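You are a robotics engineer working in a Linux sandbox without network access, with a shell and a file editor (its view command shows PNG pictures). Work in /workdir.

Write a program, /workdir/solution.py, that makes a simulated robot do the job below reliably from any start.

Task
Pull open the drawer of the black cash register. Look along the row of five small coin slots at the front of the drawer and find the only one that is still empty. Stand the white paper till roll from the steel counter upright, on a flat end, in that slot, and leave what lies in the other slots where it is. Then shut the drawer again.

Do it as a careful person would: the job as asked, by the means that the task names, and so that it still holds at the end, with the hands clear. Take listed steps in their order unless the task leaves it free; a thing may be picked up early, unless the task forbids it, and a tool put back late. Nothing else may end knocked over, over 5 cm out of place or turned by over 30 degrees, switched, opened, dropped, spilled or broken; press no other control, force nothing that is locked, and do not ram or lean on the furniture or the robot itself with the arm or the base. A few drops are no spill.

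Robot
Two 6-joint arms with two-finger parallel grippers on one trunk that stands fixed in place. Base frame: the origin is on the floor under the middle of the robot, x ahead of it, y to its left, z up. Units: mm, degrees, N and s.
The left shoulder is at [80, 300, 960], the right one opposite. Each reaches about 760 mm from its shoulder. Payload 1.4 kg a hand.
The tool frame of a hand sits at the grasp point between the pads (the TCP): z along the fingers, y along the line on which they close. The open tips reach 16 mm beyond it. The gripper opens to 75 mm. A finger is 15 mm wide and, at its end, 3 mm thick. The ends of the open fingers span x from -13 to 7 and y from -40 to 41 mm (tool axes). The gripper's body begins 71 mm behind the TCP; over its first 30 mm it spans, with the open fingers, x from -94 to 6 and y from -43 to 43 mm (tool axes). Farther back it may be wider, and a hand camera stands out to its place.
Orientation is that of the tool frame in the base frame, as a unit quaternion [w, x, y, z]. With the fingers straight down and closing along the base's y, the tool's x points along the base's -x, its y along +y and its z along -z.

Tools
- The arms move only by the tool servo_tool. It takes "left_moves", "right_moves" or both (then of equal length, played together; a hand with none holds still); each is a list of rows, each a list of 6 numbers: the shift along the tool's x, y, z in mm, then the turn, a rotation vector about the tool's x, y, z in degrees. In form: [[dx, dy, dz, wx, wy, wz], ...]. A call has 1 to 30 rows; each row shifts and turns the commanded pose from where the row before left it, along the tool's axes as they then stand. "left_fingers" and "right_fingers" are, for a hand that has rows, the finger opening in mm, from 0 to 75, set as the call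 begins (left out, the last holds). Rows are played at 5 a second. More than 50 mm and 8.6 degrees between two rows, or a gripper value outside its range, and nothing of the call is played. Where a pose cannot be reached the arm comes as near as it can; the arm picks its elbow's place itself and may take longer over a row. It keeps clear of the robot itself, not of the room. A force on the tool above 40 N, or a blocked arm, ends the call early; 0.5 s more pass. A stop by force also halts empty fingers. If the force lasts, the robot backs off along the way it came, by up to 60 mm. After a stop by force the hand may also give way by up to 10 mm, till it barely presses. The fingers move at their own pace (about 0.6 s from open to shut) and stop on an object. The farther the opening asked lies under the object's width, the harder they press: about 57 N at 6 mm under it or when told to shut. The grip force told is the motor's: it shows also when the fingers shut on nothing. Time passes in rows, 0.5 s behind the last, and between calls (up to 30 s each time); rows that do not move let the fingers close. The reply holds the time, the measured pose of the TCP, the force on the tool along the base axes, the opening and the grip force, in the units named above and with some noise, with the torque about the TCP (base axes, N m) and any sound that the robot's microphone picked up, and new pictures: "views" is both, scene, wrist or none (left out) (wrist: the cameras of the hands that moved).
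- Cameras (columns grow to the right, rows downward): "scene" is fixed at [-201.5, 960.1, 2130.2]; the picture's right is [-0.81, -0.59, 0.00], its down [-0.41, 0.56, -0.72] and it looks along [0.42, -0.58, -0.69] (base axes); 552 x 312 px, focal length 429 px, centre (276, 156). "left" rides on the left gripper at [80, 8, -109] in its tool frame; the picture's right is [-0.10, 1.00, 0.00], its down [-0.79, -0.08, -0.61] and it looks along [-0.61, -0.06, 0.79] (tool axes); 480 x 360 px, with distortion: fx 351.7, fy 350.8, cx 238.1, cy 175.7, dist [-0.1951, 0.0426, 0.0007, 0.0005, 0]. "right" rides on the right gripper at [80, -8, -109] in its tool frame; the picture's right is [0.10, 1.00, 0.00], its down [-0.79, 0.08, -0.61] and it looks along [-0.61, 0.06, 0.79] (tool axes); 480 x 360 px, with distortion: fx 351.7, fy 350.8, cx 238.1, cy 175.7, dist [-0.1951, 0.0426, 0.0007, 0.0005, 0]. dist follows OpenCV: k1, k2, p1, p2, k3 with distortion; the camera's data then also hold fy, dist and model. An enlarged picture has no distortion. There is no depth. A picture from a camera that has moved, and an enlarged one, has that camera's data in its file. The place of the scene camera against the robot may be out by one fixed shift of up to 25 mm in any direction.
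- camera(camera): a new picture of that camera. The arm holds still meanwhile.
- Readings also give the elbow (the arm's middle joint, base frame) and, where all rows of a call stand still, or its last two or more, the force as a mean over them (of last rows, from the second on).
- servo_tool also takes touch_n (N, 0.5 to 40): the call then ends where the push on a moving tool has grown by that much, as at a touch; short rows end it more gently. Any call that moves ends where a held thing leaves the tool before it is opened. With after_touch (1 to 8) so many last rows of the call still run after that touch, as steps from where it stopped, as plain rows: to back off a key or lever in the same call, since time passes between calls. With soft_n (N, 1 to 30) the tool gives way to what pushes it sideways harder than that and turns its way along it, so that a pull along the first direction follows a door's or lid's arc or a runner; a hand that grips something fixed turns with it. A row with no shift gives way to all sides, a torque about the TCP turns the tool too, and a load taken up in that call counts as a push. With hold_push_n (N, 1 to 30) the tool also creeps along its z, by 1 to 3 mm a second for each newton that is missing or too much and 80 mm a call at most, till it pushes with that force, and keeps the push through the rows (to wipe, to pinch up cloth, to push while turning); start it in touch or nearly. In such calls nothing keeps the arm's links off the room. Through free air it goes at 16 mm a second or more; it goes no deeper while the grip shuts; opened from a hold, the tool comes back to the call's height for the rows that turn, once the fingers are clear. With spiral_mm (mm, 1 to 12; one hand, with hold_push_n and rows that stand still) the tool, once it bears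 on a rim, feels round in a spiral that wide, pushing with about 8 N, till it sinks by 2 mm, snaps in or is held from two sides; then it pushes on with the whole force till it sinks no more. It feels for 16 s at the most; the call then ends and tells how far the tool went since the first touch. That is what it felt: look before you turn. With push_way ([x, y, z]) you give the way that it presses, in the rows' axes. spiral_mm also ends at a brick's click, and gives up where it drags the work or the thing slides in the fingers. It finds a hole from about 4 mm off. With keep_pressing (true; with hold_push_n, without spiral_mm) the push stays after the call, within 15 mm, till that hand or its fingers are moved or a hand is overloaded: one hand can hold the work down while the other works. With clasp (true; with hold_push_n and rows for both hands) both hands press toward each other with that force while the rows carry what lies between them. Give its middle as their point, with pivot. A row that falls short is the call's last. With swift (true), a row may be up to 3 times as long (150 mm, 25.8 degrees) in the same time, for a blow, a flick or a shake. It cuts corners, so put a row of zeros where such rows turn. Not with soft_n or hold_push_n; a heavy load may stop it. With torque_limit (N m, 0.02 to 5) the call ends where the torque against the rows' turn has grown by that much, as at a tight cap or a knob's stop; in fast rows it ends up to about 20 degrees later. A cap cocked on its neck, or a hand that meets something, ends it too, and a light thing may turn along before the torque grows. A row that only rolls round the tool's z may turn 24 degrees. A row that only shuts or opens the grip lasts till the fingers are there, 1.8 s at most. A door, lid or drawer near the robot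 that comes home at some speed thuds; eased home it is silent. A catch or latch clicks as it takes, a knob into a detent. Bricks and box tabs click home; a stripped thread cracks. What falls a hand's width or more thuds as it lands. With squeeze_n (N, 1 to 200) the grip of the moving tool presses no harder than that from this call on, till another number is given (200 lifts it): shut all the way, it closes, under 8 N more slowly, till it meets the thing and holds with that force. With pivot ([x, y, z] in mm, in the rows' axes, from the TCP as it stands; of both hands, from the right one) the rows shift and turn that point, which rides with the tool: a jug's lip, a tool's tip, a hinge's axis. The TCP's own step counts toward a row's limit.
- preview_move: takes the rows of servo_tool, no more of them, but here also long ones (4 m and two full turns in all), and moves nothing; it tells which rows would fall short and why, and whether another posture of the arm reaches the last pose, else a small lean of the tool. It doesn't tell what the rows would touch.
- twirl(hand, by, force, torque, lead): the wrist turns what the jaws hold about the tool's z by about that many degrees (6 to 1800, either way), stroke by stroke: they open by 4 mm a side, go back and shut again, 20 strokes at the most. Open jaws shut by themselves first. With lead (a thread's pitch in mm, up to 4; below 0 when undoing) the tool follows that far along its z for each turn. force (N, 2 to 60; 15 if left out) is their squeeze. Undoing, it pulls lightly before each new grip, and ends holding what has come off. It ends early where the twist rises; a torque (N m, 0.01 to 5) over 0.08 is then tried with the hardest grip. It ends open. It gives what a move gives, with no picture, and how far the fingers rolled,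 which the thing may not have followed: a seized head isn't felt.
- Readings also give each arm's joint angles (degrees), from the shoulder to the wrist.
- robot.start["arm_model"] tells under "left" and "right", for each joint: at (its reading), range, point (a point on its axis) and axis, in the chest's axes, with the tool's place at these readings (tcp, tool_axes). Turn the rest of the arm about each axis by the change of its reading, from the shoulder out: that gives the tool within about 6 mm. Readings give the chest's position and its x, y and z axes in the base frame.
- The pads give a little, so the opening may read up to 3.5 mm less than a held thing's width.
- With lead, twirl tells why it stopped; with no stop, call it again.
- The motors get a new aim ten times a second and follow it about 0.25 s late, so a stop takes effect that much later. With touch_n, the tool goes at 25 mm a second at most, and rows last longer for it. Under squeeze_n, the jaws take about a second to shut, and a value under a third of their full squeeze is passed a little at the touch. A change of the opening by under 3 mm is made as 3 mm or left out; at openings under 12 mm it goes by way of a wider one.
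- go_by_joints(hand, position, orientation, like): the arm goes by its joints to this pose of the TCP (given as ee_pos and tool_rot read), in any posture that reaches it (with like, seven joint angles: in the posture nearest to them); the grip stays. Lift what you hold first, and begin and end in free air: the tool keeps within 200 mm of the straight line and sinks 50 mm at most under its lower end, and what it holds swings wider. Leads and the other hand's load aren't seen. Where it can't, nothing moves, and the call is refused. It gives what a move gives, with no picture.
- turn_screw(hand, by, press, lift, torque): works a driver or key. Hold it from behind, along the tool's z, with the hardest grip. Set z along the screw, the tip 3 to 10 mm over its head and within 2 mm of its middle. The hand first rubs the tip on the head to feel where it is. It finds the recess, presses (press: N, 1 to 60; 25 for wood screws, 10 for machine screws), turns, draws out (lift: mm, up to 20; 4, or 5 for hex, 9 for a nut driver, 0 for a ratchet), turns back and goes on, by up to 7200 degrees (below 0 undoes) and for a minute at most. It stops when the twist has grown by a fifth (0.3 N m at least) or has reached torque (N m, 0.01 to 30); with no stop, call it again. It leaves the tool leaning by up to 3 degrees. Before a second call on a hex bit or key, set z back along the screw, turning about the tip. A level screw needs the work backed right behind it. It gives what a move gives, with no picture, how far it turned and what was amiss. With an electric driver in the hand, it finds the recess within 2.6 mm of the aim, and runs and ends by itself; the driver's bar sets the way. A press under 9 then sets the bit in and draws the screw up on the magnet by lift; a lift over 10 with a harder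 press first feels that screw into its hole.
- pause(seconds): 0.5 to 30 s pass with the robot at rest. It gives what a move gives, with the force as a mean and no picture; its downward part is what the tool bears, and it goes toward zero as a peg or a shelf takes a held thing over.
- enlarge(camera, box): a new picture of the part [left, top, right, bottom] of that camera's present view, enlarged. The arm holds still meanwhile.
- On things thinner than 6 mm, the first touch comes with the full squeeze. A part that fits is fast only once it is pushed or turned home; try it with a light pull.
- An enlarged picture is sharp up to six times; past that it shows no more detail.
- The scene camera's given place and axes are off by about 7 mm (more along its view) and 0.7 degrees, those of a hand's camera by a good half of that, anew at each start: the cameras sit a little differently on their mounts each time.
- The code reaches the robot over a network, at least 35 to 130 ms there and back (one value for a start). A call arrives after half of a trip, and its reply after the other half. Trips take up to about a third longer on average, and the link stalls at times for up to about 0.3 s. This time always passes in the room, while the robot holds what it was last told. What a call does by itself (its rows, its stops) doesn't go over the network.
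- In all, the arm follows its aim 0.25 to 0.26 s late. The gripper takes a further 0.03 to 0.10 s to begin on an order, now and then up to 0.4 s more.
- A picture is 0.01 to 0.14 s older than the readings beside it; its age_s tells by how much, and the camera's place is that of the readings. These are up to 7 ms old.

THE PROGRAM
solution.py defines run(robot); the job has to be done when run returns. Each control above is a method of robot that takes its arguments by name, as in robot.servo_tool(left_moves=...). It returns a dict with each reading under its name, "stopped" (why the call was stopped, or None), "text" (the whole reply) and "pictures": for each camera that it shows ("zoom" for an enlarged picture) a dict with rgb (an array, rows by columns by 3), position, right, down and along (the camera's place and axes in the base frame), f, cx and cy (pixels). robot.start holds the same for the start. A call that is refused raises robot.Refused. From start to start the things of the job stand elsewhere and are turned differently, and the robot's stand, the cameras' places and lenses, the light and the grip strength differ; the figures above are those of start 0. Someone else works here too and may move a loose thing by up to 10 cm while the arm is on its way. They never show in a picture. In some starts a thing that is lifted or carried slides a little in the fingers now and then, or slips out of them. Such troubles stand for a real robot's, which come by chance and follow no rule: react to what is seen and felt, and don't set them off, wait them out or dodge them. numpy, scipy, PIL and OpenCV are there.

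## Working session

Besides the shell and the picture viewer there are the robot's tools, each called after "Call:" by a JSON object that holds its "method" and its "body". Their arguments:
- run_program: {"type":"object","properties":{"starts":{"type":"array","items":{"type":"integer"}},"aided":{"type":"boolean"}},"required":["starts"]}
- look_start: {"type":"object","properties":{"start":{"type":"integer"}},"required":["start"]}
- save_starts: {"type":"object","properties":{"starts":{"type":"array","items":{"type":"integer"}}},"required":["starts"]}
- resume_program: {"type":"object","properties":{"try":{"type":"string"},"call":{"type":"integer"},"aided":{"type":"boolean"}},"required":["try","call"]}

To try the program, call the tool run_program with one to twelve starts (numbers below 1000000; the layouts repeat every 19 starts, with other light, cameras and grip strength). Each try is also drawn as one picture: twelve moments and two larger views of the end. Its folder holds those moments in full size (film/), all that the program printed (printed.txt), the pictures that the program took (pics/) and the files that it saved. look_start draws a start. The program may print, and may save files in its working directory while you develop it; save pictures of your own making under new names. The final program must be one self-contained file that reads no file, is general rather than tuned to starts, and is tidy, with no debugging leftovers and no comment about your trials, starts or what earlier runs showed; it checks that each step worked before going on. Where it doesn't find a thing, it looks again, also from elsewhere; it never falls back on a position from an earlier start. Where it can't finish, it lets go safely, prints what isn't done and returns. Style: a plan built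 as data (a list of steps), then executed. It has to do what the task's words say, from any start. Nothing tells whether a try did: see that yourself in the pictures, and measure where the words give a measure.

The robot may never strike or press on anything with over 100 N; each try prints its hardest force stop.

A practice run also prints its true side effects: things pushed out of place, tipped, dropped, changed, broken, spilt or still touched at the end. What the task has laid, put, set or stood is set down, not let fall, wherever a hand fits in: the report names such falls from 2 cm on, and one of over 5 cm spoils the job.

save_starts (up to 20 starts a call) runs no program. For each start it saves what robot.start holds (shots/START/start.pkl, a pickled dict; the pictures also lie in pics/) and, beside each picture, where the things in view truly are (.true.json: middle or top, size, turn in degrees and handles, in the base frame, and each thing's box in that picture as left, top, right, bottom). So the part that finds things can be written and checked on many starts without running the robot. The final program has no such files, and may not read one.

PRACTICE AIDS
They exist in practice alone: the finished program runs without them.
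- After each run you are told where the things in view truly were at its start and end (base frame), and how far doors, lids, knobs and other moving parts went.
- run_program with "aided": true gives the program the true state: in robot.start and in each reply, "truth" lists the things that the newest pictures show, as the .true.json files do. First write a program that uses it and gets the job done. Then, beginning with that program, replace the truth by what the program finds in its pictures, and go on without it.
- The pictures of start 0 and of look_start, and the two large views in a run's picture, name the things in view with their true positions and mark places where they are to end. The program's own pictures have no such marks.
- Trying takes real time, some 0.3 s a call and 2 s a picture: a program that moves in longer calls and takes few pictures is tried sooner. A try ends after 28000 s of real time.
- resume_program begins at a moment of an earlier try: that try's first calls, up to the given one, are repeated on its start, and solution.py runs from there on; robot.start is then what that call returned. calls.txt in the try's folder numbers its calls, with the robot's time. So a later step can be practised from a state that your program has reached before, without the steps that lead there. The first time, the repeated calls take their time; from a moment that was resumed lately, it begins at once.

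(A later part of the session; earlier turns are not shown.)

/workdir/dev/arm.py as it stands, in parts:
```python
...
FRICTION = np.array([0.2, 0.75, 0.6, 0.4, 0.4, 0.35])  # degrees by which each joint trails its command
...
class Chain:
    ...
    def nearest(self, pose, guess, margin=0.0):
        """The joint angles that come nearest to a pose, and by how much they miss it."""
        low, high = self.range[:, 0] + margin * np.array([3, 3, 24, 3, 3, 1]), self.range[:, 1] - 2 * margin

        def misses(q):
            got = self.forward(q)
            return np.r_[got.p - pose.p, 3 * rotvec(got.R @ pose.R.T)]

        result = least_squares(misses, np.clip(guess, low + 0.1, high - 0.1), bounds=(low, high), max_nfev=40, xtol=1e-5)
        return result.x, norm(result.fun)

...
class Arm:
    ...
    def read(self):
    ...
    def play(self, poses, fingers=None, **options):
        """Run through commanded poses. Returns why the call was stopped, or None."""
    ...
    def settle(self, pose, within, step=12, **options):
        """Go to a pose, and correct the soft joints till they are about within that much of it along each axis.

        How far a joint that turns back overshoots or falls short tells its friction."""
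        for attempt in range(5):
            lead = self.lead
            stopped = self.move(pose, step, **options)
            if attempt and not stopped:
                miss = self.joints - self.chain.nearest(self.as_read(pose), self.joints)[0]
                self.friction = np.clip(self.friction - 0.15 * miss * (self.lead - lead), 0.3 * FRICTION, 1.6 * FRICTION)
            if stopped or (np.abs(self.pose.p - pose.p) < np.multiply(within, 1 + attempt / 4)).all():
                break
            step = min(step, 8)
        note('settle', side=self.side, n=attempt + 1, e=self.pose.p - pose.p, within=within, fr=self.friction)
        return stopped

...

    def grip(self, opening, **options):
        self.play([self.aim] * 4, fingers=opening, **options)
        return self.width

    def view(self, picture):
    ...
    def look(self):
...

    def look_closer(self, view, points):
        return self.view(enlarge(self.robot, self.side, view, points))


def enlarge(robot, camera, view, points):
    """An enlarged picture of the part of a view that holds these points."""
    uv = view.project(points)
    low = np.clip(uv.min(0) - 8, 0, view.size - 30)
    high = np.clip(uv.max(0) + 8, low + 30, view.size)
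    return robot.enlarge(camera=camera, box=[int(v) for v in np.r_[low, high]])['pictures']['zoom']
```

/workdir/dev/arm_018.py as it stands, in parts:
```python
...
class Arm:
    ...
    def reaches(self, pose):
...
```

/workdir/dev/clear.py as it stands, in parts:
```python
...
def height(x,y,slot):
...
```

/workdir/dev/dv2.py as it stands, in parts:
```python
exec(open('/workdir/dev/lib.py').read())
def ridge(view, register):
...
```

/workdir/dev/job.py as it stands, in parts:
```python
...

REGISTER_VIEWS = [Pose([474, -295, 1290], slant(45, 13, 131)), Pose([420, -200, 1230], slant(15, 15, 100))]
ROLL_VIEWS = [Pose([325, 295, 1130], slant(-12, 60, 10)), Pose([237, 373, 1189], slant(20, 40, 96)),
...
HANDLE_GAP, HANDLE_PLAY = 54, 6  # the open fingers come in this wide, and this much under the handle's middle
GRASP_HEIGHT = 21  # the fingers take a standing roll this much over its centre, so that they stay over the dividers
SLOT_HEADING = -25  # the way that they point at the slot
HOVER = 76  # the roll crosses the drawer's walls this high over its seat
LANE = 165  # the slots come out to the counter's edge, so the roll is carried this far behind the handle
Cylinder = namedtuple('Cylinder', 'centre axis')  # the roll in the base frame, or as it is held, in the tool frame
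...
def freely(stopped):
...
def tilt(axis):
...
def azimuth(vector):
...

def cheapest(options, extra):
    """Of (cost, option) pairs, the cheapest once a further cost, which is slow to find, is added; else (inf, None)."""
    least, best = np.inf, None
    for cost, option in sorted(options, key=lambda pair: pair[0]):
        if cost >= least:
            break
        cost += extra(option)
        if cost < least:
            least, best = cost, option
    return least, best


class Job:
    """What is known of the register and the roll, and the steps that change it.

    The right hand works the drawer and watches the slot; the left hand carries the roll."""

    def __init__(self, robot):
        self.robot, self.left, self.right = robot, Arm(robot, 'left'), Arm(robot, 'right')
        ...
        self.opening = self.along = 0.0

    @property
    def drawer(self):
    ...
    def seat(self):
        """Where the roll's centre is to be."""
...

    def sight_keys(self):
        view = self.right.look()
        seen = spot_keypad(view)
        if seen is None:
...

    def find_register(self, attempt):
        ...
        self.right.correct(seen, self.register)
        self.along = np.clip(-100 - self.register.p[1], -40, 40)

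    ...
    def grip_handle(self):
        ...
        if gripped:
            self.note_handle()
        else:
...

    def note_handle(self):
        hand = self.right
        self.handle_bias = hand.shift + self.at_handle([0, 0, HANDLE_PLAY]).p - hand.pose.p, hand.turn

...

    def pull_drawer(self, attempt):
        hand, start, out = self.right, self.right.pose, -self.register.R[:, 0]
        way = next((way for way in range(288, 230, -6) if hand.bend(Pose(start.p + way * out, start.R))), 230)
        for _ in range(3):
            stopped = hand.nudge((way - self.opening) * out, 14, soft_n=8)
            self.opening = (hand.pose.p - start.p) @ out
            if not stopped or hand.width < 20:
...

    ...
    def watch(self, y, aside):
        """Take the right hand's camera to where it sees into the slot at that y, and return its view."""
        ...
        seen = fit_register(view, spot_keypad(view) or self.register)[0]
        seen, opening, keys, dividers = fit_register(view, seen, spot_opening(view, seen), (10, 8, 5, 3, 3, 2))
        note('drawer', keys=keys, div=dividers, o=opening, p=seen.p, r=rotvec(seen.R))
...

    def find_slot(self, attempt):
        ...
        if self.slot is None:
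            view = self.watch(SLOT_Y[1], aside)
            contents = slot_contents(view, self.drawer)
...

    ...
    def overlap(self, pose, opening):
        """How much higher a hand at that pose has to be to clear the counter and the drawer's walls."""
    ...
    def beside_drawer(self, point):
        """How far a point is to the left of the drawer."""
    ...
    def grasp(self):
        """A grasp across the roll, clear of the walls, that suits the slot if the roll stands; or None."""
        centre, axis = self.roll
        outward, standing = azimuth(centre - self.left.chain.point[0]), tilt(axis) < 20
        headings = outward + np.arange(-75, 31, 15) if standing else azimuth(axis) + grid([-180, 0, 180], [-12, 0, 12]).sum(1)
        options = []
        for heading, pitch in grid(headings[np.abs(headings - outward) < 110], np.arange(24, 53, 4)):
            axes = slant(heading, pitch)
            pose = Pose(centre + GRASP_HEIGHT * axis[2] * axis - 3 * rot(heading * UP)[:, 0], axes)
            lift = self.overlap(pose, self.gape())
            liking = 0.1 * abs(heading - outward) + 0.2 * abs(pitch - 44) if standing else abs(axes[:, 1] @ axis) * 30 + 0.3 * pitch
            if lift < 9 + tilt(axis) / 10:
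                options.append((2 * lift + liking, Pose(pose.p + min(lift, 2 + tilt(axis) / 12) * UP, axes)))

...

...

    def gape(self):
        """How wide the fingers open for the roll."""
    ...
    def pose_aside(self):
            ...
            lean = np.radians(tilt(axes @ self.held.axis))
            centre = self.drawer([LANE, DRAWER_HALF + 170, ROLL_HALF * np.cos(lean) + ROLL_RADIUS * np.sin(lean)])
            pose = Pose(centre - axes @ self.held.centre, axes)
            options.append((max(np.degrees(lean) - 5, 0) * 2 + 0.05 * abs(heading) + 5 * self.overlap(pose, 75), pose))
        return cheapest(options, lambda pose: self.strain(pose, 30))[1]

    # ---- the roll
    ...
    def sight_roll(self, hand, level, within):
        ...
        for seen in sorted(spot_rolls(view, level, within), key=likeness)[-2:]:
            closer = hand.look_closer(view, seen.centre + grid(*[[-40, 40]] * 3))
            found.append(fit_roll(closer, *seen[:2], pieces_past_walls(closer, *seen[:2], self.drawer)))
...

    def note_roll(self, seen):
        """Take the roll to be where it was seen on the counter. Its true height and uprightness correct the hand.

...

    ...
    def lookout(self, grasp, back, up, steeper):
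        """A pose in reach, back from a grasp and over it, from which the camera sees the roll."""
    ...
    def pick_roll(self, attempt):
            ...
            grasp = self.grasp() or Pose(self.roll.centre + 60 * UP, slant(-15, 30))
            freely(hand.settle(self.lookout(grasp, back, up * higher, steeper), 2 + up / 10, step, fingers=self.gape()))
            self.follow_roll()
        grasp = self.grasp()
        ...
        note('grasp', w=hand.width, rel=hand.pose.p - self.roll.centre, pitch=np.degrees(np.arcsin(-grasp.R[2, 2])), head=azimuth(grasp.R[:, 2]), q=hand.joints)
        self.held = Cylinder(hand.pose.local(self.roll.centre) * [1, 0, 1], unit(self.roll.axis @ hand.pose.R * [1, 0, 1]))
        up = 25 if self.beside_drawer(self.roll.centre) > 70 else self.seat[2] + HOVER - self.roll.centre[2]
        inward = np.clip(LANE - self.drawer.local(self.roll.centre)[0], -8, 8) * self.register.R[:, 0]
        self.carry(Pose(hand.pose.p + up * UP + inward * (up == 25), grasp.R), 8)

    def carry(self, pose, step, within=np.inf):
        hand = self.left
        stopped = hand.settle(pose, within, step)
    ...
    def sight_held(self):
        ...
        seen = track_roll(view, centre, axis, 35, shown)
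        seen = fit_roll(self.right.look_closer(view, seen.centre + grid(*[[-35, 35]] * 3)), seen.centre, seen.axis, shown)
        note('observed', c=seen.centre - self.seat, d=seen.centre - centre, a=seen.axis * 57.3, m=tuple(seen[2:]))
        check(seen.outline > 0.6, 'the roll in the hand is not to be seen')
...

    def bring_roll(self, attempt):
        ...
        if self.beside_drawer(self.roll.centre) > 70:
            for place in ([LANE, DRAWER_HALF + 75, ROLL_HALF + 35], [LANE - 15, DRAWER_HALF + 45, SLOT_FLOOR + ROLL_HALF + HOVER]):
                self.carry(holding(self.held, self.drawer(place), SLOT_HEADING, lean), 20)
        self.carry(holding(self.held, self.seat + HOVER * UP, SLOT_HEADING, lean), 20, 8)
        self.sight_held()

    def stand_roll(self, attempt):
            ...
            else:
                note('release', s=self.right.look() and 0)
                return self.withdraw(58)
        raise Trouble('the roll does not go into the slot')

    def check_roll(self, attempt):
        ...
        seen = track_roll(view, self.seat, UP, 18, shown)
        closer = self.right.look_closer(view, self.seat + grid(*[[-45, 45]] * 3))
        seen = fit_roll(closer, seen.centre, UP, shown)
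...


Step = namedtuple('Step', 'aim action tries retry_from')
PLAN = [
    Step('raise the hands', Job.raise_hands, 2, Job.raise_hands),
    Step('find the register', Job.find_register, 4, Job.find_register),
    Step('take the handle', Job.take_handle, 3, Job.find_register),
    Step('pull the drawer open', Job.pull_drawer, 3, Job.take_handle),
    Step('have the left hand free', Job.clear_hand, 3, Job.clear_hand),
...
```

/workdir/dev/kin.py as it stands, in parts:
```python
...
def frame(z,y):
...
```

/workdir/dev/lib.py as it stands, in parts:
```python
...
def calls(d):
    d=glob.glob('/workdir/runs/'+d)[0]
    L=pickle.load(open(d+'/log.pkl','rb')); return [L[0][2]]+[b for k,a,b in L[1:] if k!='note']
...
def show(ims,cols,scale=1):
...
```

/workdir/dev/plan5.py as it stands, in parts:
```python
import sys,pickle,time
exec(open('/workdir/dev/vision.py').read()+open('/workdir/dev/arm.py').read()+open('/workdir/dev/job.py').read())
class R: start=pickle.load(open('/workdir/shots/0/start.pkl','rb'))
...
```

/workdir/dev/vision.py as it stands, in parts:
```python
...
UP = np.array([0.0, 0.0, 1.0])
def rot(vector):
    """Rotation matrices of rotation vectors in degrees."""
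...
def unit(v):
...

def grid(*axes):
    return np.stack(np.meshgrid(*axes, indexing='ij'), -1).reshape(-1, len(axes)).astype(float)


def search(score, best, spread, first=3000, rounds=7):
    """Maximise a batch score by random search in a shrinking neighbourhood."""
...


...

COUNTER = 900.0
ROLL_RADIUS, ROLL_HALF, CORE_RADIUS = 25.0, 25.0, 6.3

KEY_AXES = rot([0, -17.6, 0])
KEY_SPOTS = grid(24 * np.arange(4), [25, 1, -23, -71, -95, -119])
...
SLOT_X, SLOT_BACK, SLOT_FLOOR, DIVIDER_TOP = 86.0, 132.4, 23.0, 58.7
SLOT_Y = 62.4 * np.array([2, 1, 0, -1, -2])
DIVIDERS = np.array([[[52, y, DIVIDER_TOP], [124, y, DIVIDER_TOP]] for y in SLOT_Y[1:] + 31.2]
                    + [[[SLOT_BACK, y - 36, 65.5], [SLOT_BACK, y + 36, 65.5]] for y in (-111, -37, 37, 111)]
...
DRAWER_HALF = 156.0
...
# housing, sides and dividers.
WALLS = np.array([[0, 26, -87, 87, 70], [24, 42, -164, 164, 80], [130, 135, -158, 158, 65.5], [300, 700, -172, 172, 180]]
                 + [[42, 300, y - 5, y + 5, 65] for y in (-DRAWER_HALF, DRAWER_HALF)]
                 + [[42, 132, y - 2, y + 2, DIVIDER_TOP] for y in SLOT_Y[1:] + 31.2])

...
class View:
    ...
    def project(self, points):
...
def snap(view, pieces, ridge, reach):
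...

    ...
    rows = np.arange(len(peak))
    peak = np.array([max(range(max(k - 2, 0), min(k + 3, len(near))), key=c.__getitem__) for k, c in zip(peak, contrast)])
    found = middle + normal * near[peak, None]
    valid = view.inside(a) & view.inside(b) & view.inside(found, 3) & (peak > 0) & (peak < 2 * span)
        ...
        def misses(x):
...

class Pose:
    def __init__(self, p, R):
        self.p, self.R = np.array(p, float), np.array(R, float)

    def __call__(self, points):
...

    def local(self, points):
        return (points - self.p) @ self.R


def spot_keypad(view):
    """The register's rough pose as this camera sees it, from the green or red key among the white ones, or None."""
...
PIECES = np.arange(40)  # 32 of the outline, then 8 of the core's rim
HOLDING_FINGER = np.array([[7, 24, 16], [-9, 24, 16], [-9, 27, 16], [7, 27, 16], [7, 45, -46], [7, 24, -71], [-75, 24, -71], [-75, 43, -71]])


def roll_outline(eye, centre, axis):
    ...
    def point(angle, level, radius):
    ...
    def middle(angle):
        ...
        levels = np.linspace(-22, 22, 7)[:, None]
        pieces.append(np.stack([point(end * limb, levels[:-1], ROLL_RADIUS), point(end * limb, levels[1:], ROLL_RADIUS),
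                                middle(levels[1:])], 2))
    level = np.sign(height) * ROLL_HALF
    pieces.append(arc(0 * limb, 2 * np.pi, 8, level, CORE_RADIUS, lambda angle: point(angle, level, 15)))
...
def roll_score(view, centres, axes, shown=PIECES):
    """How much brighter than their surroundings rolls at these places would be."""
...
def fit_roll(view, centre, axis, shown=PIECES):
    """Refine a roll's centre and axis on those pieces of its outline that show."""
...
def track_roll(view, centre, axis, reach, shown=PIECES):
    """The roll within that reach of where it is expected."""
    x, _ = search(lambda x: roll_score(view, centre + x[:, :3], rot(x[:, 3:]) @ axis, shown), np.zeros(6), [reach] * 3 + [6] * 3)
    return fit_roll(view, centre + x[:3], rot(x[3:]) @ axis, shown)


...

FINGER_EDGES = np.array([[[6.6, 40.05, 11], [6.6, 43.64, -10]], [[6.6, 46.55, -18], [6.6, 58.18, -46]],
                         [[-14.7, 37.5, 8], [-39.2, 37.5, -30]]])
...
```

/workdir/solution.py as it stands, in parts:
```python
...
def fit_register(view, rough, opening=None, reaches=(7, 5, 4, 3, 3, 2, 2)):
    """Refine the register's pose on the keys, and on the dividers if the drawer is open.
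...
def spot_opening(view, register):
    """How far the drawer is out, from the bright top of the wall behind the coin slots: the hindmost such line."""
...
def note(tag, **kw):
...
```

```bash
cd /workdir && cp dev/vision.py dev/vision_038.py && cp dev/arm.py dev/arm_038.py && cp dev/job.py dev/job_038.py && python3 - <<'E'
def rep(s,a,b):
    assert s.count(a)==1,(s.count(a),a)
    return s.replace(a,b)
v=open('dev/vision.py').read()
v='''"""Open the cash drawer, stand the till roll in the empty coin slot, and shut the drawer.

The right hand works the drawer and watches the slot; the left hand carries the roll. The register and the roll are
found by fitting their shapes to the hands' pictures, which also corrects the arms' readings. PLAN lists the steps.
Units are mm, degrees and N.
"""
'''+v
v=rep(v,"""COUNTER = 900.0
ROLL_RADIUS, ROLL_HALF, CORE_RADIUS = 25.0, 25.0, 6.3

KEY_AXES""","""COUNTER = 900.0  # the height of its top
ROLL_RADIUS, ROLL_HALF, CORE_RADIUS = 25.0, 25.0, 6.3

# The register's frame lies on the counter under the middle of the shut handle's face, with x into the housing and y
# to the left. The drawer's frame is the same, slid out with the drawer.
KEY_AXES""")
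v=rep(v,"""DIVIDERS = np.array(""","""# The ends of the bright lines in the open drawer: the tops of the coin dividers, their back wall, the note dividers.
DIVIDERS = np.array(""")
v=rep(v,"""WALLS = np.array([[0, 26, -87, 87, 70], [24, 42, -164, 164, 80], [130, 135, -158, 158, 65.5], [300, 700, -172, 172, 180]]
""","""WALLS = np.array([[0, 26, -87, 87, 70], [24, 42, -164, 164, 80], [130, 135, -158, 158, 65.5],
                  [300, 700, -172, 172, 180]]
""")
v=rep(v,"""    peak = np.array([max(range(max(k - 2, 0), min(k + 3, len(near))), key=c.__getitem__) for k, c in zip(peak, contrast)])
""","""    peak = np.array([max(range(max(k - 2, 0), min(k + 3, len(near))), key=row.__getitem__)
                     for k, row in zip(peak, contrast)])
""")
v=rep(v,"""        for _ in range(3):
            trust = weight / np.sqrt(1 + (misses(x) / (2.5 * noise)) ** 2 * (_ > 0 or reach != reaches[0]))
""","""        for turn in range(3):
            wary = turn > 0 or reach != reaches[0]  # outliers can be told only once there is a first fit
            trust = weight / np.sqrt(1 + wary * (misses(x) / (2.5 * noise)) ** 2)
""")
v=rep(v,"""HOLDING_FINGER = np.array([[7, 24, 16], [-9, 24, 16], [-9, 27, 16], [7, 27, 16], [7, 45, -46], [7, 24, -71], [-75, 24, -71], [-75, 43, -71]])
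""","""HOLDING_FINGER = np.array([[7, 24, 16], [-9, 24, 16], [-9, 27, 16], [7, 27, 16], [7, 45, -46], [7, 24, -71],
                           [-75, 24, -71], [-75, 43, -71]])  # the corners of a finger on the roll (tool axes)
""")
v=rep(v,"""        pieces.append(np.stack([point(end * limb, levels[:-1], ROLL_RADIUS), point(end * limb, levels[1:], ROLL_RADIUS),
                                middle(levels[1:])], 2))
""","""        pieces.append(np.stack([point(end * limb, levels[:-1], ROLL_RADIUS),
                                point(end * limb, levels[1:], ROLL_RADIUS), middle(levels[1:])], 2))
""")
v=rep(v,"""    x, _ = search(lambda x: roll_score(view, centre + x[:, :3], rot(x[:, 3:]) @ axis, shown), np.zeros(6), [reach] * 3 + [6] * 3)
""","""    x, _ = search(lambda x: roll_score(view, centre + x[:, :3], rot(x[:, 3:]) @ axis, shown), np.zeros(6),
                  [reach] * 3 + [6] * 3)
""")
v=rep(v,"""    \"\"\"The roll-like things in the picture, standing, tilted or lying, whose centres are near that height in a region.\"\"\"""",
"""    \"\"\"The roll-like things in a region, standing, tilted or lying, whose centres are near that height.\"\"\"""")
# Pose belongs with the geometry
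cls=v[v.index("class Pose:"):v.index("def spot_keypad")]
v=v.replace(cls,'')
cls=cls.replace("class Pose:\n","class Pose:\n    \"\"\"A frame: its place p, and its axes as the columns of R.\"\"\"\n\n").replace("    def local(self, points):\n","    def local(self, points):\n        \"\"\"Outer points in this frame.\"\"\"\n")
v=rep(v,"def search(score",cls+"def search(score")
v=rep(v,"def grid(*axes):\n","def grid(*axes):\n    \"\"\"All combinations of the values, one in each row.\"\"\"\n")
v=rep(v,"FINGER_EDGES = np","# The ends of three edges of an open finger (tool axes).\nFINGER_EDGES = np")
open('dev/vision.py','w').write(v)

a=open('dev/arm.py').read()
a=rep(a,"""        result = least_squares(misses, np.clip(guess, low + 0.1, high - 0.1), bounds=(low, high), max_nfev=40, xtol=1e-5)
""","""        start = np.clip(guess, low + 0.1, high - 0.1)
        result = least_squares(misses, start, bounds=(low, high), max_nfev=40, xtol=1e-5)
""")
a=rep(a,"""                self.friction = np.clip(self.friction - 0.15 * miss * (self.lead - lead), 0.3 * FRICTION, 1.6 * FRICTION)
""","""                friction = self.friction - 0.15 * miss * (self.lead - lead)
                self.friction = np.clip(friction, 0.3 * FRICTION, 1.6 * FRICTION)
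""")
a=rep(a,"""    def look_closer(self, view, points):
        return self.view(enlarge(self.robot, self.side, view, points))


def enlarge(robot, camera, view, points):
    \"\"\"An enlarged picture of the part of a view that holds these points.\"\"\"
    uv = view.project(points)
    low = np.clip(uv.min(0) - 8, 0, view.size - 30)
    high = np.clip(uv.max(0) + 8, low + 30, view.size)
    return robot.enlarge(camera=camera, box=[int(v) for v in np.r_[low, high]])['pictures']['zoom']
""","""    def look_closer(self, view, points):
        \"\"\"An enlarged picture of the part of a view that holds these points.\"\"\"
        uv = view.project(points)
        low = np.clip(uv.min(0) - 8, 0, view.size - 30)
        high = np.clip(uv.max(0) + 8, low + 30, view.size)
        reply = self.robot.enlarge(camera=self.side, box=[int(v) for v in np.r_[low, high]])
        return self.view(reply['pictures']['zoom'])
""")
a=rep(a,"""    def grip(self, opening, **options):
        self.play([self.aim] * 4, fingers=opening, **options)
""","""    def grip(self, opening):
        self.play([self.aim] * 4, fingers=opening)
""")
open('dev/arm.py','w').write(a)

j=open('dev/job.py').read()
j=rep(j,"""REGISTER_VIEWS = [""","""# Poses from which the hands' cameras search the counter.
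REGISTER_VIEWS = [""")
j=rep(j,"""GRASP_HEIGHT = 21""","""HANDLE_LINE = -100  # the right arm pulls farthest along this y, so it takes the handle as near to it as it can
ROW_AIM = 60  # the camera looks at the slots from the right, so it takes in the row when aimed this far to the left
GRASP_HEIGHT = 21""")
j=rep(j,"np.clip(-100 - self.register.p[1], -40, 40)","np.clip(HANDLE_LINE - self.register.p[1], -40, 40)")
j=rep(j,"self.watch(SLOT_Y[1], aside)","self.watch(ROW_AIM, aside)")
j=rep(j,"""    \"\"\"Of (cost, option) pairs, the cheapest once a further cost, which is slow to find, is added; else (inf, None).\"\"\"""",
"""    \"\"\"Of (cost, option) pairs, the cheapest once an extra cost, which is slow to find, is added; or (inf, None).\"\"\"""")
j=rep(j,"""    \"\"\"What is known of the register and the roll, and the steps that change it.

    The right hand works the drawer and watches the slot; the left hand carries the roll.\"\"\"
""","""    \"\"\"What is known of the register and the roll, and the steps that change it.

    A step is told how often it has failed before, and raises Trouble where its checks fail.\"\"\"
""")
j=rep(j,"""        headings = outward + np.arange(-75, 31, 15) if standing else azimuth(axis) + grid([-180, 0, 180], [-12, 0, 12]).sum(1)
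""","""        if standing:
            headings = outward + np.arange(-75, 31, 15)
        else:
            headings = azimuth(axis) + grid([-180, 0, 180], [-12, 0, 12]).sum(1)
""")
j=rep(j,"""            liking = 0.1 * abs(heading - outward) + 0.2 * abs(pitch - 44) if standing else abs(axes[:, 1] @ axis) * 30 + 0.3 * pitch
            if lift < 9 + tilt(axis) / 10:
                options.append((2 * lift + liking, Pose(""","""            if standing:
                cost = 0.1 * abs(heading - outward) + 0.2 * abs(pitch - 44)
            else:
                cost = 30 * abs(axes[:, 1] @ axis) + 0.3 * pitch
            if lift < 9 + tilt(axis) / 10:
                options.append((2 * lift + cost, Pose(""")
j=rep(j,"""            centre = self.drawer([LANE, DRAWER_HALF + 170, ROLL_HALF * np.cos(lean) + ROLL_RADIUS * np.sin(lean)])
            pose = Pose(centre - axes @ self.held.centre, axes)
            options.append((max(np.degrees(lean) - 5, 0) * 2 + 0.05 * abs(heading) + 5 * self.overlap(pose, 75), pose))
""","""            centre = self.drawer([LANE, DRAWER_HALF + 170, ROLL_HALF * np.cos(lean) + ROLL_RADIUS * np.sin(lean)])
            pose = Pose(centre - axes @ self.held.centre, axes)
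            cost = 2 * max(np.degrees(lean) - 5, 0) + 0.05 * abs(heading) + 5 * self.overlap(pose, 75)
            options.append((cost, pose))
""")
j=rep(j,"""            freely(hand.settle(self.lookout(grasp, back, up * higher, steeper), 2 + up / 10, step, fingers=self.gape()))
""","""            lookout = self.lookout(grasp, back, up * higher, steeper)
            freely(hand.settle(lookout, 2 + up / 10, step, fingers=self.gape()))
""")
j=rep(j,"""        self.held = Cylinder(hand.pose.local(self.roll.centre) * [1, 0, 1], unit(self.roll.axis @ hand.pose.R * [1, 0, 1]))
        up = 25 if self.beside_drawer(self.roll.centre) > 70 else self.seat[2] + HOVER - self.roll.centre[2]
        inward = np.clip(LANE - self.drawer.local(self.roll.centre)[0], -8, 8) * self.register.R[:, 0]
        self.carry(Pose(hand.pose.p + up * UP + inward * (up == 25), grasp.R), 8)

    def carry(self, pose, step, within=np.inf):
""","""        centre, axis = self.roll
        self.held = Cylinder(hand.pose.local(centre) * [1, 0, 1], unit(axis @ hand.pose.R * [1, 0, 1]))
        if self.beside_drawer(centre) > 70:
            lift = 25 * UP + np.clip(LANE - self.drawer.local(centre)[0], -8, 8) * self.register.R[:, 0]
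        else:
            lift = (self.seat[2] + HOVER - centre[2]) * UP
        self.carry(Pose(hand.pose.p + lift, grasp.R), 8)

    def carry(self, pose, step, within=np.inf):
        \"\"\"Move the left hand, and check that it still has the roll.\"\"\"
""")
j=rep(j,"""        seen = fit_roll(self.right.look_closer(view, seen.centre + grid(*[[-35, 35]] * 3)), seen.centre, seen.axis, shown)
""","""        seen = fit_roll(self.right.look_closer(view, cube(seen.centre, 35)), seen.centre, seen.axis, shown)
""")
j=rep(j,"seen.centre + grid(*[[-40, 40]] * 3)","cube(seen.centre, 40)")
j=rep(j,"self.seat + grid(*[[-45, 45]] * 3)","cube(self.seat, 45)")
j=rep(j,"def cheapest(","""def cube(centre, half):
    \"\"\"The corners of a cube round a point.\"\"\"
    return centre + grid(*[[-half, half]] * 3)


def cheapest(""")
j=rep(j,"""            for place in ([LANE, DRAWER_HALF + 75, ROLL_HALF + 35], [LANE - 15, DRAWER_HALF + 45, SLOT_FLOOR + ROLL_HALF + HOVER]):
""","""            for place in ([LANE, DRAWER_HALF + 75, ROLL_HALF + 35],
                          [LANE - 15, DRAWER_HALF + 45, SLOT_FLOOR + ROLL_HALF + HOVER]):
""")
j=rep(j,"""                note('release', s=self.right.look() and 0)
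""","""                note('release')
""")
j=rep(j,"""    def sight_keys(self):
""","""    def sight_keys(self):
        \"\"\"The register's pose as the right hand's camera sees it, or None.\"\"\"
""")
j=rep(j,"""    def note_handle(self):
""","""    def note_handle(self):
        \"\"\"Keep the correction with which the right hand is at the handle, for when it comes back there.\"\"\"
""")
j=rep(j,"""    def pull_drawer(self, attempt):
""","""    def pull_drawer(self, attempt):
        \"\"\"Pull the drawer out as far as the arm can, short of its stop, giving way to the runners.\"\"\"
""")
j=rep(j,"""Step = namedtuple(""","""# ---------------------------------------------------------------- the plan

# After a failure the plan goes on from the step retry_from, till a step has used up its tries.
Step = namedtuple(""")
j=j.replace('note_handle','remember_handle').replace('note_roll','locate_roll')
open('dev/job.py','w').write(j)
E
cat > mkfinal.sh <<'E'
#!/bin/sh
cd /workdir && cat dev/vision.py dev/arm.py dev/job.py | grep -v '^ *note(' > solution.py
E
chmod +x mkfinal.sh; ./mkfinal.sh; awk 'length>120{print FILENAME": "FNR": "length}' solution.py; wc -l solution.py; grep -n 'note' solution.py; python3 - <<'E'
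import ast,collections
src=open('/workdir/solution.py').read(); t=ast.parse(src)
names=collections.Counter()
for n in ast.walk(t):
    if isinstance(n,ast.Name) and isinstance(n.ctx,ast.Load): names[n.id]+=1
    if isinstance(n,ast.Attribute) and isinstance(n.ctx,ast.Load): names[n.attr]+=1
for n in ast.walk(t):
    if isinstance(n,(ast.FunctionDef,ast.ClassDef)) and not names[n.name]: print('unused def',n.name)
    if isinstance(n,ast.Attribute) and isinstance(n.ctx,ast.Store) and not names[n.attr]: print('unused attr',n.attr)
for n in t.body:
    if isinstance(n,ast.Assign):
        for m in ast.walk(n.targets[0]):
            if isinstance(m,ast.Name) and not names[m.id]: print('unused const',m.id)
for f in ast.walk(t):
    if isinstance(f,ast.FunctionDef):
        loads={n.id for n in ast.walk(f) if isinstance(n,ast.Name) and isinstance(n.ctx,ast.Load)}
        for n in ast.walk(f):
            if isinstance(n,ast.Name) and isinstance(n.ctx,ast.Store) and n.id not in loads and n.id!='_': print('unused local',f.name,n.id)
        for a in f.args.args:
            if a.arg not in loads and a.arg not in('attempt','self'): print('unused arg',f.name,a.arg)
E
```

```text
solution.py: 851: 121
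1189 solution.py
84:# The ends of the bright lines in the open drawer: the tops of the coin dividers, their back wall, the note dividers.
unused def run
unused def __init__
unused def __call__
unused def __init__
unused def __init__
unused def __init__
unused def __init__
```

```bash
cd /workdir && sed -n 851p solution.py && python3 - <<'E'
def rep(s,a,b):
    assert s.count(a)==1,(s.count(a),a)
    return s.replace(a,b)
j=open('/workdir/dev/job.py').read()
j=rep(j,"fit_register(view, seen, spot_opening(view, seen), (10, 8, 5, 3, 3, 2))","fit_register(view, seen, opening, (10, 8, 5, 3, 3, 2))")
j=rep(j,"""        seen, opening, keys, dividers =""","""        opening = spot_opening(view, seen)
        seen, opening, keys, dividers =""")
open('/workdir/dev/job.py','w').write(j)
E
./mkfinal.sh; awk 'length>120{print FNR": "$0}' solution.py
```

```text
        """Ease the drawer home by its handle, or failing a grip with the fingertips, and press till the catch clicks."""
851:         """Ease the drawer home by its handle, or failing a grip with the fingertips, and press till the catch clicks."""
```

```bash
cd /workdir && sed -i 's/"""Ease the drawer home by its handle, or failing a grip with the fingertips, and press till the catch clicks."""/"""Ease the drawer home by its handle (without a grip, by the fingertips), and press till the catch clicks."""/' dev/job.py && ./mkfinal.sh && awk 'length>120{print FNR": "$0}' solution.py; python3 -c "import solution" && rm -rf __pycache__ && cp solution.py dev/final_039.py
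```

```text
(no output)
```

Call:
{"method": "run_program", "body": {"starts": [3000,3001,3002,3003,3004,3005,3006,3007,3008,3009,3010,3011]}}

```text
start 3000: the program ran to its end; ended at 138 s after 65 calls; force stops 0; side effects: none; picture: runs/039_start3000/film.png
truly, at the start (base frame, mm): cash register cash drawer middle [925.0, -100.0, 936.0], slid to 0.0 (shut 0.0, open 300.0); till roll middle [569.0, 252.0, 925.0], turned -3.0 degrees
truly, at the end (base frame, mm): cash register cash drawer middle [925.0, -100.0, 936.0], slid to 0.0 (shut 0.0, open 300.0); till roll middle [849.0, -36.0, 948.0], turned -22.0 degrees; cash register one key middle [900.0, -75.0, 1061.0], slid to -0.0 (shut 0.0, open 2.0); beer token middle [842.0, -100.0, 926.0], turned 0.0 degrees; cash register cash key middle [877.0, -219.0, 1054.0], slid to -0.0 (shut 0.0, open 2.0); cash register five key middle [923.0, -99.0, 1068.0], slid to -0.0 (shut 0.0, open 2.0); beer token middle [842.0, 25.0, 926.0], turned 0.0 degrees; cash register void key middle [946.0, -219.0, 1076.0], slid to -0.0 (shut 0.0, open 2.0)
truly, parts that move: cash register cash drawer slides from 0 (shut) to 300 (open) mm: 0 at the start, 0 to 285.5 on the way, 0 at the end; cash register cash key slides from 0 (shut) to 2 (open) mm: -0 at the start, -0 to -0 on the way, -0 at the end; cash register one key slides from 0 (shut) to 2 (open) mm: -0 at the start, -0 to -0 on the way, -0 at the end; cash register five key slides from 0 (shut) to 2 (open) mm: -0 at the start, -0 to -0 on the way, -0 at the end; cash register void key slides from 0 (shut) to 2 (open) mm: -0 at the start, -0 to -0 on the way, -0 at the end
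The roll stands in the empty slot and the drawer is shut.

start 3001: the program ran to its end; ended at 145 s after 69 calls; force stops 0; side effects: none; picture: runs/039_start3001/film.png
truly, at the start (base frame, mm): cash register cash drawer middle [875.0, -100.0, 936.0], slid to 0.0 (shut 0.0, open 300.0); till roll middle [605.0, 196.0, 925.0], turned -151.0 degrees
truly, at the end (base frame, mm): cash register cash drawer middle [875.0, -100.0, 936.0], slid to -0.0 (shut 0.0, open 300.0); till roll middle [797.0, -36.0, 948.0], turned 179.0 degrees; beer token middle [770.0, -100.0, 926.0], turned 0.0 degrees; cash register one key middle [850.0, -75.0, 1061.0], slid to -0.0 (shut 0.0, open 2.0); cash register cash key middle [827.0, -219.0, 1054.0], slid to -0.0 (shut 0.0, open 2.0); cash register five key middle [873.0, -99.0, 1068.0], slid to -0.0 (shut 0.0, open 2.0); beer token middle [770.0, 25.0, 926.0], turned 0.0 degrees; cash register void key middle [896.0, -219.0, 1076.0], slid to -0.0 (shut 0.0, open 2.0)
truly, parts that move: cash register cash drawer slides from 0 (shut) to 300 (open) mm: 0 at the start, 0 to 300 on the way, -0 at the end; cash register cash key slides from 0 (shut) to 2 (open) mm: -0 at the start, -0 to -0 on the way, -0 at the end; cash register one key slides from 0 (shut) to 2 (open) mm: -0 at the start, -0 to -0 on the way, -0 at the end; cash register five key slides from 0 (shut) to 2 (open) mm: -0 at the start, -0 to -0 on the way, -0 at the end; cash register void key slides from 0 (shut) to 2 (open) mm: -0 at the start, -0 to -0 on the way, -0 at the end
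The roll stands in the empty slot and the drawer is shut.

start 3002: the program ran to its end; ended at 143 s after 65 calls; force stops 0; side effects: none; picture: runs/039_start3002/film.png
truly, at the start (base frame, mm): cash register cash drawer middle [875.0, -50.0, 936.0], slid to 0.0 (shut 0.0, open 300.0); till roll middle [551.0, 361.0, 925.0], turned 143.0 degrees
truly, at the end (base frame, mm): cash register cash drawer middle [875.0, -50.0, 936.0], slid to -0.0 (shut 0.0, open 300.0); till roll middle [794.0, 14.0, 948.0], turned 111.0 degrees; cash register cash key middle [827.0, -169.0, 1054.0], slid to -0.0 (shut 0.0, open 2.0); beer token middle [775.0, -50.0, 926.0], turned 0.0 degrees; cash register one key middle [850.0, -25.0, 1061.0], slid to -0.0 (shut 0.0, open 2.0); cash register five key middle [873.0, -49.0, 1068.0], slid to -0.0 (shut 0.0, open 2.0); beer token middle [775.0, 75.0, 926.0], turned 0.0 degrees; cash register void key middle [896.0, -169.0, 1076.0], slid to -0.0 (shut 0.0, open 2.0)
truly, parts that move: cash register cash drawer slides from 0 (shut) to 300 (open) mm: 0 at the start, 0 to 300 on the way, -0 at the end; cash register cash key slides from 0 (shut) to 2 (open) mm: -0 at the start, -0 to -0 on the way, -0 at the end; cash register one key slides from 0 (shut) to 2 (open) mm: -0 at the start, -0 to -0 on the way, -0 at the end; cash register five key slides from 0 (shut) to 2 (open) mm: -0 at the start, -0 to -0 on the way, -0 at the end; cash register void key slides from 0 (shut) to 2 (open) mm: -0 at the start, -0 to -0 on the way, -0 at the end
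The roll stands in the empty slot and the drawer is shut.

start 3003: the program ran to its end; ended at 140 s after 64 calls; force stops 0; side effects: none; picture: runs/039_start3003/film.png
truly, at the start (base frame, mm): cash register cash drawer middle [825.0, -100.0, 936.0], slid to -0.0 (shut 0.0, open 300.0); till roll middle [611.0, 147.0, 925.0], turned -56.0 degrees; cash register cash key middle [777.0, -219.0, 1054.0], slid to -0.0 (shut 0.0, open 2.0)
truly, at the end (base frame, mm): cash register cash drawer middle [825.0, -100.0, 936.0], slid to -0.0 (shut 0.0, open 300.0); till roll middle [747.0, -36.0, 948.0], turned -66.0 degrees; cash register one key middle [800.0, -75.0, 1061.0], slid to -0.0 (shut 0.0, open 2.0); cash register cash key middle [777.0, -219.0, 1054.0], slid to -0.0 (shut 0.0, open 2.0); cash register five key middle [823.0, -99.0, 1068.0], slid to -0.0 (shut 0.0, open 2.0); beer token middle [766.0, -100.0, 926.0], turned 0.0 degrees; beer token middle [766.0, 25.0, 926.0], turned 0.0 degrees; cash register void key middle [846.0, -219.0, 1076.0], slid to -0.0 (shut 0.0, open 2.0)
truly, parts that move: cash register cash drawer slides from 0 (shut) to 300 (open) mm: -0 at the start, -0 to 300 on the way, -0 at the end; cash register cash key slides from 0 (shut) to 2 (open) mm: -0 at the start, -0 to -0 on the way, -0 at the end; cash register void key slides from 0 (shut) to 2 (open) mm: -0 at the start, -0 to -0 on the way, -0 at the end; cash register one key slides from 0 (shut) to 2 (open) mm: -0 at the start, -0 to -0 on the way, -0 at the end; cash register five key slides from 0 (shut) to 2 (open) mm: -0 at the start, -0 to -0 on the way, -0 at the end
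The roll stands in the empty slot and the drawer is shut.

start 3004: the program ran to its end; ended at 138 s after 65 calls; force stops 0; side effects: none; picture: runs/039_start3004/film.png
truly, at the start (base frame, mm): cash register cash drawer middle [875.0, -100.0, 936.0], slid to 0.0 (shut 0.0, open 300.0); till roll middle [518.0, 290.0, 925.0], turned 67.0 degrees
truly, at the end (base frame, mm): cash register cash drawer middle [875.0, -100.0, 936.0], slid to -0.0 (shut 0.0, open 300.0); till roll middle [795.0, -40.0, 948.0], turned 44.0 degrees; beer token middle [769.0, -100.0, 926.0], turned 0.0 degrees; cash register one key middle [850.0, -75.0, 1061.0], slid to -0.0 (shut 0.0, open 2.0); cash register cash key middle [827.0, -219.0, 1054.0], slid to -0.0 (shut 0.0, open 2.0); cash register five key middle [873.0, -99.0, 1068.0], slid to -0.0 (shut 0.0, open 2.0); beer token middle [769.0, 25.0, 926.0], turned 0.0 degrees; cash register void key middle [896.0, -219.0, 1076.0], slid to -0.0 (shut 0.0, open 2.0)
truly, parts that move: cash register cash drawer slides from 0 (shut) to 300 (open) mm: 0 at the start, 0 to 285.9 on the way, -0 at the end; cash register cash key slides from 0 (shut) to 2 (open) mm: -0 at the start, -0 to -0 on the way, -0 at the end; cash register one key slides from 0 (shut) to 2 (open) mm: -0 at the start, -0 to -0 on the way, -0 at the end; cash register five key slides from 0 (shut) to 2 (open) mm: -0 at the start, -0 to -0 on the way, -0 at the end; cash register void key slides from 0 (shut) to 2 (open) mm: -0 at the start, -0 to -0 on the way, -0 at the end
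The roll stands in the empty slot and the drawer is shut.

start 3005: the program ran to its end; ended at 133 s after 62 calls; force stops 0; side effects: none; picture: runs/039_start3005/film.png
truly, at the start (base frame, mm): cash register cash drawer middle [875.0, -150.0, 936.0], slid to 0.0 (shut 0.0, open 300.0); till roll middle [666.0, 126.0, 925.0], turned -39.0 degrees
truly, at the end (base frame, mm): cash register cash drawer middle [875.0, -150.0, 936.0], slid to -0.0 (shut 0.0, open 300.0); till roll middle [794.0, -87.0, 948.0], turned -47.0 degrees; cash register one key middle [850.0, -125.0, 1061.0], slid to -0.0 (shut 0.0, open 2.0); beer token middle [805.0, -150.0, 926.0], turned 0.0 degrees; cash register five key middle [873.0, -149.0, 1068.0], slid to -0.0 (shut 0.0, open 2.0); beer token middle [805.0, -25.0, 926.0], turned 0.0 degrees; cash register cash key middle [827.0, -269.0, 1054.0], slid to -0.0 (shut 0.0, open 2.0); cash register void key middle [896.0, -269.0, 1076.0], slid to -0.0 (shut 0.0, open 2.0)
truly, parts that move: cash register cash drawer slides from 0 (shut) to 300 (open) mm: 0 at the start, 0 to 290.9 on the way, -0 at the end; cash register cash key slides from 0 (shut) to 2 (open) mm: -0 at the start, -0 to -0 on the way, -0 at the end; cash register one key slides from 0 (shut) to 2 (open) mm: -0 at the start, -0 to -0 on the way, -0 at the end; cash register five key slides from 0 (shut) to 2 (open) mm: -0 at the start, -0 to -0 on the way, -0 at the end; cash register void key slides from 0 (shut) to 2 (open) mm: -0 at the start, -0 to -0 on the way, -0 at the end
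The roll stands in the empty slot and the drawer is shut.

start 3006: the program ran to its end; ended at 134 s after 64 calls; force stops 0; side effects: none; picture: runs/039_start3006/film.png
truly, at the start (base frame, mm): cash register cash drawer middle [925.0, -50.0, 936.0], slid to 0.0 (shut 0.0, open 300.0); till roll middle [642.0, 190.0, 925.0], turned -19.0 degrees
truly, at the end (base frame, mm): cash register cash drawer middle [925.0, -50.0, 936.0], slid to 0.0 (shut 0.0, open 300.0); till roll middle [843.0, 15.0, 948.0], turned -36.0 degrees; cash register cash key middle [877.0, -169.0, 1054.0], slid to -0.0 (shut 0.0, open 2.0); cash register one key middle [900.0, -25.0, 1061.0], slid to -0.0 (shut 0.0, open 2.0); cash register five key middle [923.0, -49.0, 1068.0], slid to -0.0 (shut 0.0, open 2.0); beer token middle [864.0, -50.0, 926.0], turned 0.0 degrees; cash register void key middle [946.0, -169.0, 1076.0], slid to -0.0 (shut 0.0, open 2.0); beer token middle [864.0, 75.0, 926.0], turned 0.0 degrees
truly, parts that move: cash register cash drawer slides from 0 (shut) to 300 (open) mm: 0 at the start, 0 to 287.3 on the way, 0 at the end; cash register cash key slides from 0 (shut) to 2 (open) mm: -0 at the start, -0 to -0 on the way, -0 at the end; cash register one key slides from 0 (shut) to 2 (open) mm: -0 at the start, -0 to -0 on the way, -0 at the end; cash register five key slides from 0 (shut) to 2 (open) mm: -0 at the start, -0 to -0 on the way, -0 at the end; cash register void key slides from 0 (shut) to 2 (open) mm: -0 at the start, -0 to -0 on the way, -0 at the end
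The roll stands in the empty slot and the drawer is shut.

start 3007: the program ran to its end; ended at 143 s after 65 calls; force stops 0; side effects: none; picture: runs/039_start3007/film.png
truly, at the start (base frame, mm): cash register cash drawer middle [825.0, -100.0, 936.0], slid to 0.0 (shut 0.0, open 300.0); till roll middle [526.0, 261.0, 925.0], turned 49.0 degrees
truly, at the end (base frame, mm): cash register cash drawer middle [825.0, -100.0, 936.0], slid to 0.0 (shut 0.0, open 300.0); till roll middle [746.0, -36.0, 948.0], turned 41.0 degrees; cash register one key middle [800.0, -75.0, 1061.0], slid to -0.0 (shut 0.0, open 2.0); cash register cash key middle [777.0, -219.0, 1054.0], slid to -0.0 (shut 0.0, open 2.0); cash register five key middle [823.0, -99.0, 1068.0], slid to -0.0 (shut 0.0, open 2.0); beer token middle [761.0, -100.0, 926.0], turned 0.0 degrees; beer token middle [761.0, 25.0, 926.0], turned 0.0 degrees; cash register void key middle [846.0, -219.0, 1076.0], slid to -0.0 (shut 0.0, open 2.0)
truly, parts that move: cash register cash drawer slides from 0 (shut) to 300 (open) mm: 0 at the start, 0 to 300 on the way, 0 at the end; cash register one key slides from 0 (shut) to 2 (open) mm: -0 at the start, -0 to -0 on the way, -0 at the end; cash register five key slides from 0 (shut) to 2 (open) mm: -0 at the start, -0 to -0 on the way, -0 at the end; cash register cash key slides from 0 (shut) to 2 (open) mm: -0 at the start, -0 to -0 on the way, -0 at the end; cash register void key slides from 0 (shut) to 2 (open) mm: -0 at the start, -0 to -0 on the way, -0 at the end
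The roll stands in the empty slot and the drawer is shut.

start 3008: the program ran to its end; ended at 175 s after 81 calls; force stops 0; side effects: none; picture: runs/039_start3008/film.png
truly, at the start (base frame, mm): cash register cash drawer middle [875.0, -100.0, 936.0], slid to 0.0 (shut 0.0, open 300.0); till roll middle [601.0, 195.0, 925.0], turned -35.0 degrees
truly, at the end (base frame, mm): cash register cash drawer middle [875.0, -100.0, 936.0], slid to -0.0 (shut 0.0, open 300.0); till roll middle [793.0, -36.0, 948.0], turned -51.0 degrees; cash register one key middle [850.0, -75.0, 1061.0], slid to -0.0 (shut 0.0, open 2.0); cash register cash key middle [827.0, -219.0, 1054.0], slid to -0.0 (shut 0.0, open 2.0); cash register five key middle [873.0, -99.0, 1068.0], slid to -0.0 (shut 0.0, open 2.0); beer token middle [816.0, -100.0, 926.0], turned 0.0 degrees; beer token middle [816.0, 25.0, 926.0], turned 0.0 degrees; cash register void key middle [896.0, -219.0, 1076.0], slid to -0.0 (shut 0.0, open 2.0)
truly, parts that move: cash register cash drawer slides from 0 (shut) to 300 (open) mm: 0 at the start, 0 to 300 on the way, -0 at the end; cash register cash key slides from 0 (shut) to 2 (open) mm: -0 at the start, -0 to -0 on the way, -0 at the end; cash register one key slides from 0 (shut) to 2 (open) mm: -0 at the start, -0 to -0 on the way, -0 at the end; cash register five key slides from 0 (shut) to 2 (open) mm: -0 at the start, -0 to -0 on the way, -0 at the end; cash register void key slides from 0 (shut) to 2 (open) mm: -0 at the start, -0 to -0 on the way, -0 at the end
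bring the roll over the slot: the roll slipped out of the fingers
The roll stands in the empty slot and the drawer is shut.

start 3009: the program ran to its end; ended at 135 s after 64 calls; force stops 0; side effects: none; picture: runs/039_start3009/film.png
truly, at the start (base frame, mm): cash register cash drawer middle [875.0, -100.0, 936.0], slid to 0.0 (shut 0.0, open 300.0); till roll middle [622.0, 305.0, 925.0], turned 34.0 degrees
truly, at the end (base frame, mm): cash register cash drawer middle [875.0, -100.0, 936.0], slid to -0.0 (shut 0.0, open 300.0); till roll middle [796.0, -39.0, 948.0], turned -2.0 degrees; cash register one key middle [850.0, -75.0, 1061.0], slid to -0.0 (shut 0.0, open 2.0); cash register cash key middle [827.0, -219.0, 1054.0], slid to -0.0 (shut 0.0, open 2.0); cash register five key middle [873.0, -99.0, 1068.0], slid to -0.0 (shut 0.0, open 2.0); beer token middle [810.0, -100.0, 926.0], turned 0.0 degrees; beer token middle [810.0, 25.0, 926.0], turned 0.0 degrees; cash register void key middle [896.0, -219.0, 1076.0], slid to -0.0 (shut 0.0, open 2.0)
truly, parts that move: cash register cash drawer slides from 0 (shut) to 300 (open) mm: 0 at the start, 0 to 290.6 on the way, -0 at the end; cash register cash key slides from 0 (shut) to 2 (open) mm: -0 at the start, -0 to -0 on the way, -0 at the end; cash register one key slides from 0 (shut) to 2 (open) mm: -0 at the start, -0 to -0 on the way, -0 at the end; cash register five key slides from 0 (shut) to 2 (open) mm: -0 at the start, -0 to -0 on the way, -0 at the end; cash register void key slides from 0 (shut) to 2 (open) mm: -0 at the start, -0 to -0 on the way, -0 at the end
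The roll stands in the empty slot and the drawer is shut.

start 3010: the program ran to its end; ended at 142 s after 64 calls; force stops 0; side effects: none; picture: runs/039_start3010/film.png
truly, at the start (base frame, mm): cash register cash drawer middle [875.0, -150.0, 936.0], slid to 0.0 (shut 0.0, open 300.0); till roll middle [572.0, 174.0, 925.0], turned -144.0 degrees
truly, at the end (base frame, mm): cash register cash drawer middle [875.0, -150.0, 936.0], slid to -0.0 (shut 0.0, open 300.0); till roll middle [794.0, -85.0, 948.0], turned -152.0 degrees; cash register one key middle [850.0, -125.0, 1061.0], slid to -0.0 (shut 0.0, open 2.0); beer token middle [779.0, -150.0, 926.0], turned 0.0 degrees; beer token middle [779.0, -25.0, 926.0], turned 0.0 degrees; cash register five key middle [873.0, -149.0, 1068.0], slid to -0.0 (shut 0.0, open 2.0); cash register cash key middle [827.0, -269.0, 1054.0], slid to -0.0 (shut 0.0, open 2.0); cash register void key middle [896.0, -269.0, 1076.0], slid to -0.0 (shut 0.0, open 2.0)
truly, parts that move: cash register cash drawer slides from 0 (shut) to 300 (open) mm: 0 at the start, 0 to 300 on the way, -0 at the end; cash register cash key slides from 0 (shut) to 2 (open) mm: -0 at the start, -0 to -0 on the way, -0 at the end; cash register one key slides from 0 (shut) to 2 (open) mm: -0 at the start, -0 to -0 on the way, -0 at the end; cash register five key slides from 0 (shut) to 2 (open) mm: -0 at the start, -0 to -0 on the way, -0 at the end; cash register void key slides from 0 (shut) to 2 (open) mm: -0 at the start, -0 to -0 on the way, -0 at the end
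The roll stands in the empty slot and the drawer is shut.

start 3011: the program ran to its end; ended at 143 s after 67 calls; force stops 0; side effects: none; picture: runs/039_start3011/film.png
truly, at the start (base frame, mm): cash register cash drawer middle [875.0, -100.0, 936.0], slid to 0.0 (shut 0.0, open 300.0); till roll middle [616.0, 215.0, 925.0], turned 44.0 degrees
truly, at the end (base frame, mm): cash register cash drawer middle [875.0, -100.0, 936.0], slid to -0.0 (shut 0.0, open 300.0); till roll middle [796.0, -37.0, 948.0], turned 30.0 degrees; beer token middle [775.0, -100.0, 926.0], turned 0.0 degrees; cash register one key middle [850.0, -75.0, 1061.0], slid to -0.0 (shut 0.0, open 2.0); cash register cash key middle [827.0, -219.0, 1054.0], slid to -0.0 (shut 0.0, open 2.0); cash register five key middle [873.0, -99.0, 1068.0], slid to -0.0 (shut 0.0, open 2.0); beer token middle [775.0, 25.0, 926.0], turned 0.0 degrees; cash register void key middle [896.0, -219.0, 1076.0], slid to -0.0 (shut 0.0, open 2.0)
truly, parts that move: cash register cash drawer slides from 0 (shut) to 300 (open) mm: 0 at the start, 0 to 300 on the way, -0 at the end; cash register cash key slides from 0 (shut) to 2 (open) mm: -0 at the start, -0 to -0 on the way, -0 at the end; cash register one key slides from 0 (shut) to 2 (open) mm: -0 at the start, -0 to -0 on the way, -0 at the end; cash register five key slides from 0 (shut) to 2 (open) mm: -0 at the start, -0 to -0 on the way, -0 at the end; cash register void key slides from 0 (shut) to 2 (open) mm: -0 at the start, -0 to -0 on the way, -0 at the end
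The roll stands in the empty slot and the drawer is shut.
```

```bash
cd /workdir && cat > dev/lastzoom.py <<'E'
exec(open('/workdir/dev/lib.py').read())
ims=[]
for d in sorted(glob.glob('/workdir/runs/'+sys.argv[1])):
    z=sorted(glob.glob(d+'/pics/*zoom*.png'))
    im=np.array(Image.open(z[-1]).convert('RGB')); im=cv2.resize(im,(300,int(300*im.shape[0]/im.shape[1])),interpolation=cv2.INTER_AREA)
    im=(255*(im/255)**0.7).astype(np.uint8); cv2.putText(im,d[-4:],(4,16),0,0.5,(255,255,0),1); ims.append(im)
show(ims,4)
E
python3 dev/lastzoom.py '039*'; ls runs/039_start3008 runs/039_start3008/pics | head -50
```

```text
runs/039_start3008:
calls.txt
film
film.png
pics
printed.txt
solution.py

runs/039_start3008/pics:
000_left.json
000_left.png
000_right.json
000_right.png
000_scene.json
000_scene.png
007_right.json
007_right.png
008_zoom.json
008_zoom.png
011_right.json
011_right.png
012_zoom.json
012_zoom.png
031_right.json
031_right.png
033_right.json
033_right.png
034_left.json
034_left.png
035_zoom.json
035_zoom.png
037_zoom.json
037_zoom.png
039_left.json
039_left.png
042_left.json
042_left.png
056_right.json
056_right.png
058_left.json
058_left.png
059_zoom.json
059_zoom.png
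060_zoom.json
060_zoom.png
063_left.json
063_left.png
065_left.json
065_left.png
075_right.json
```

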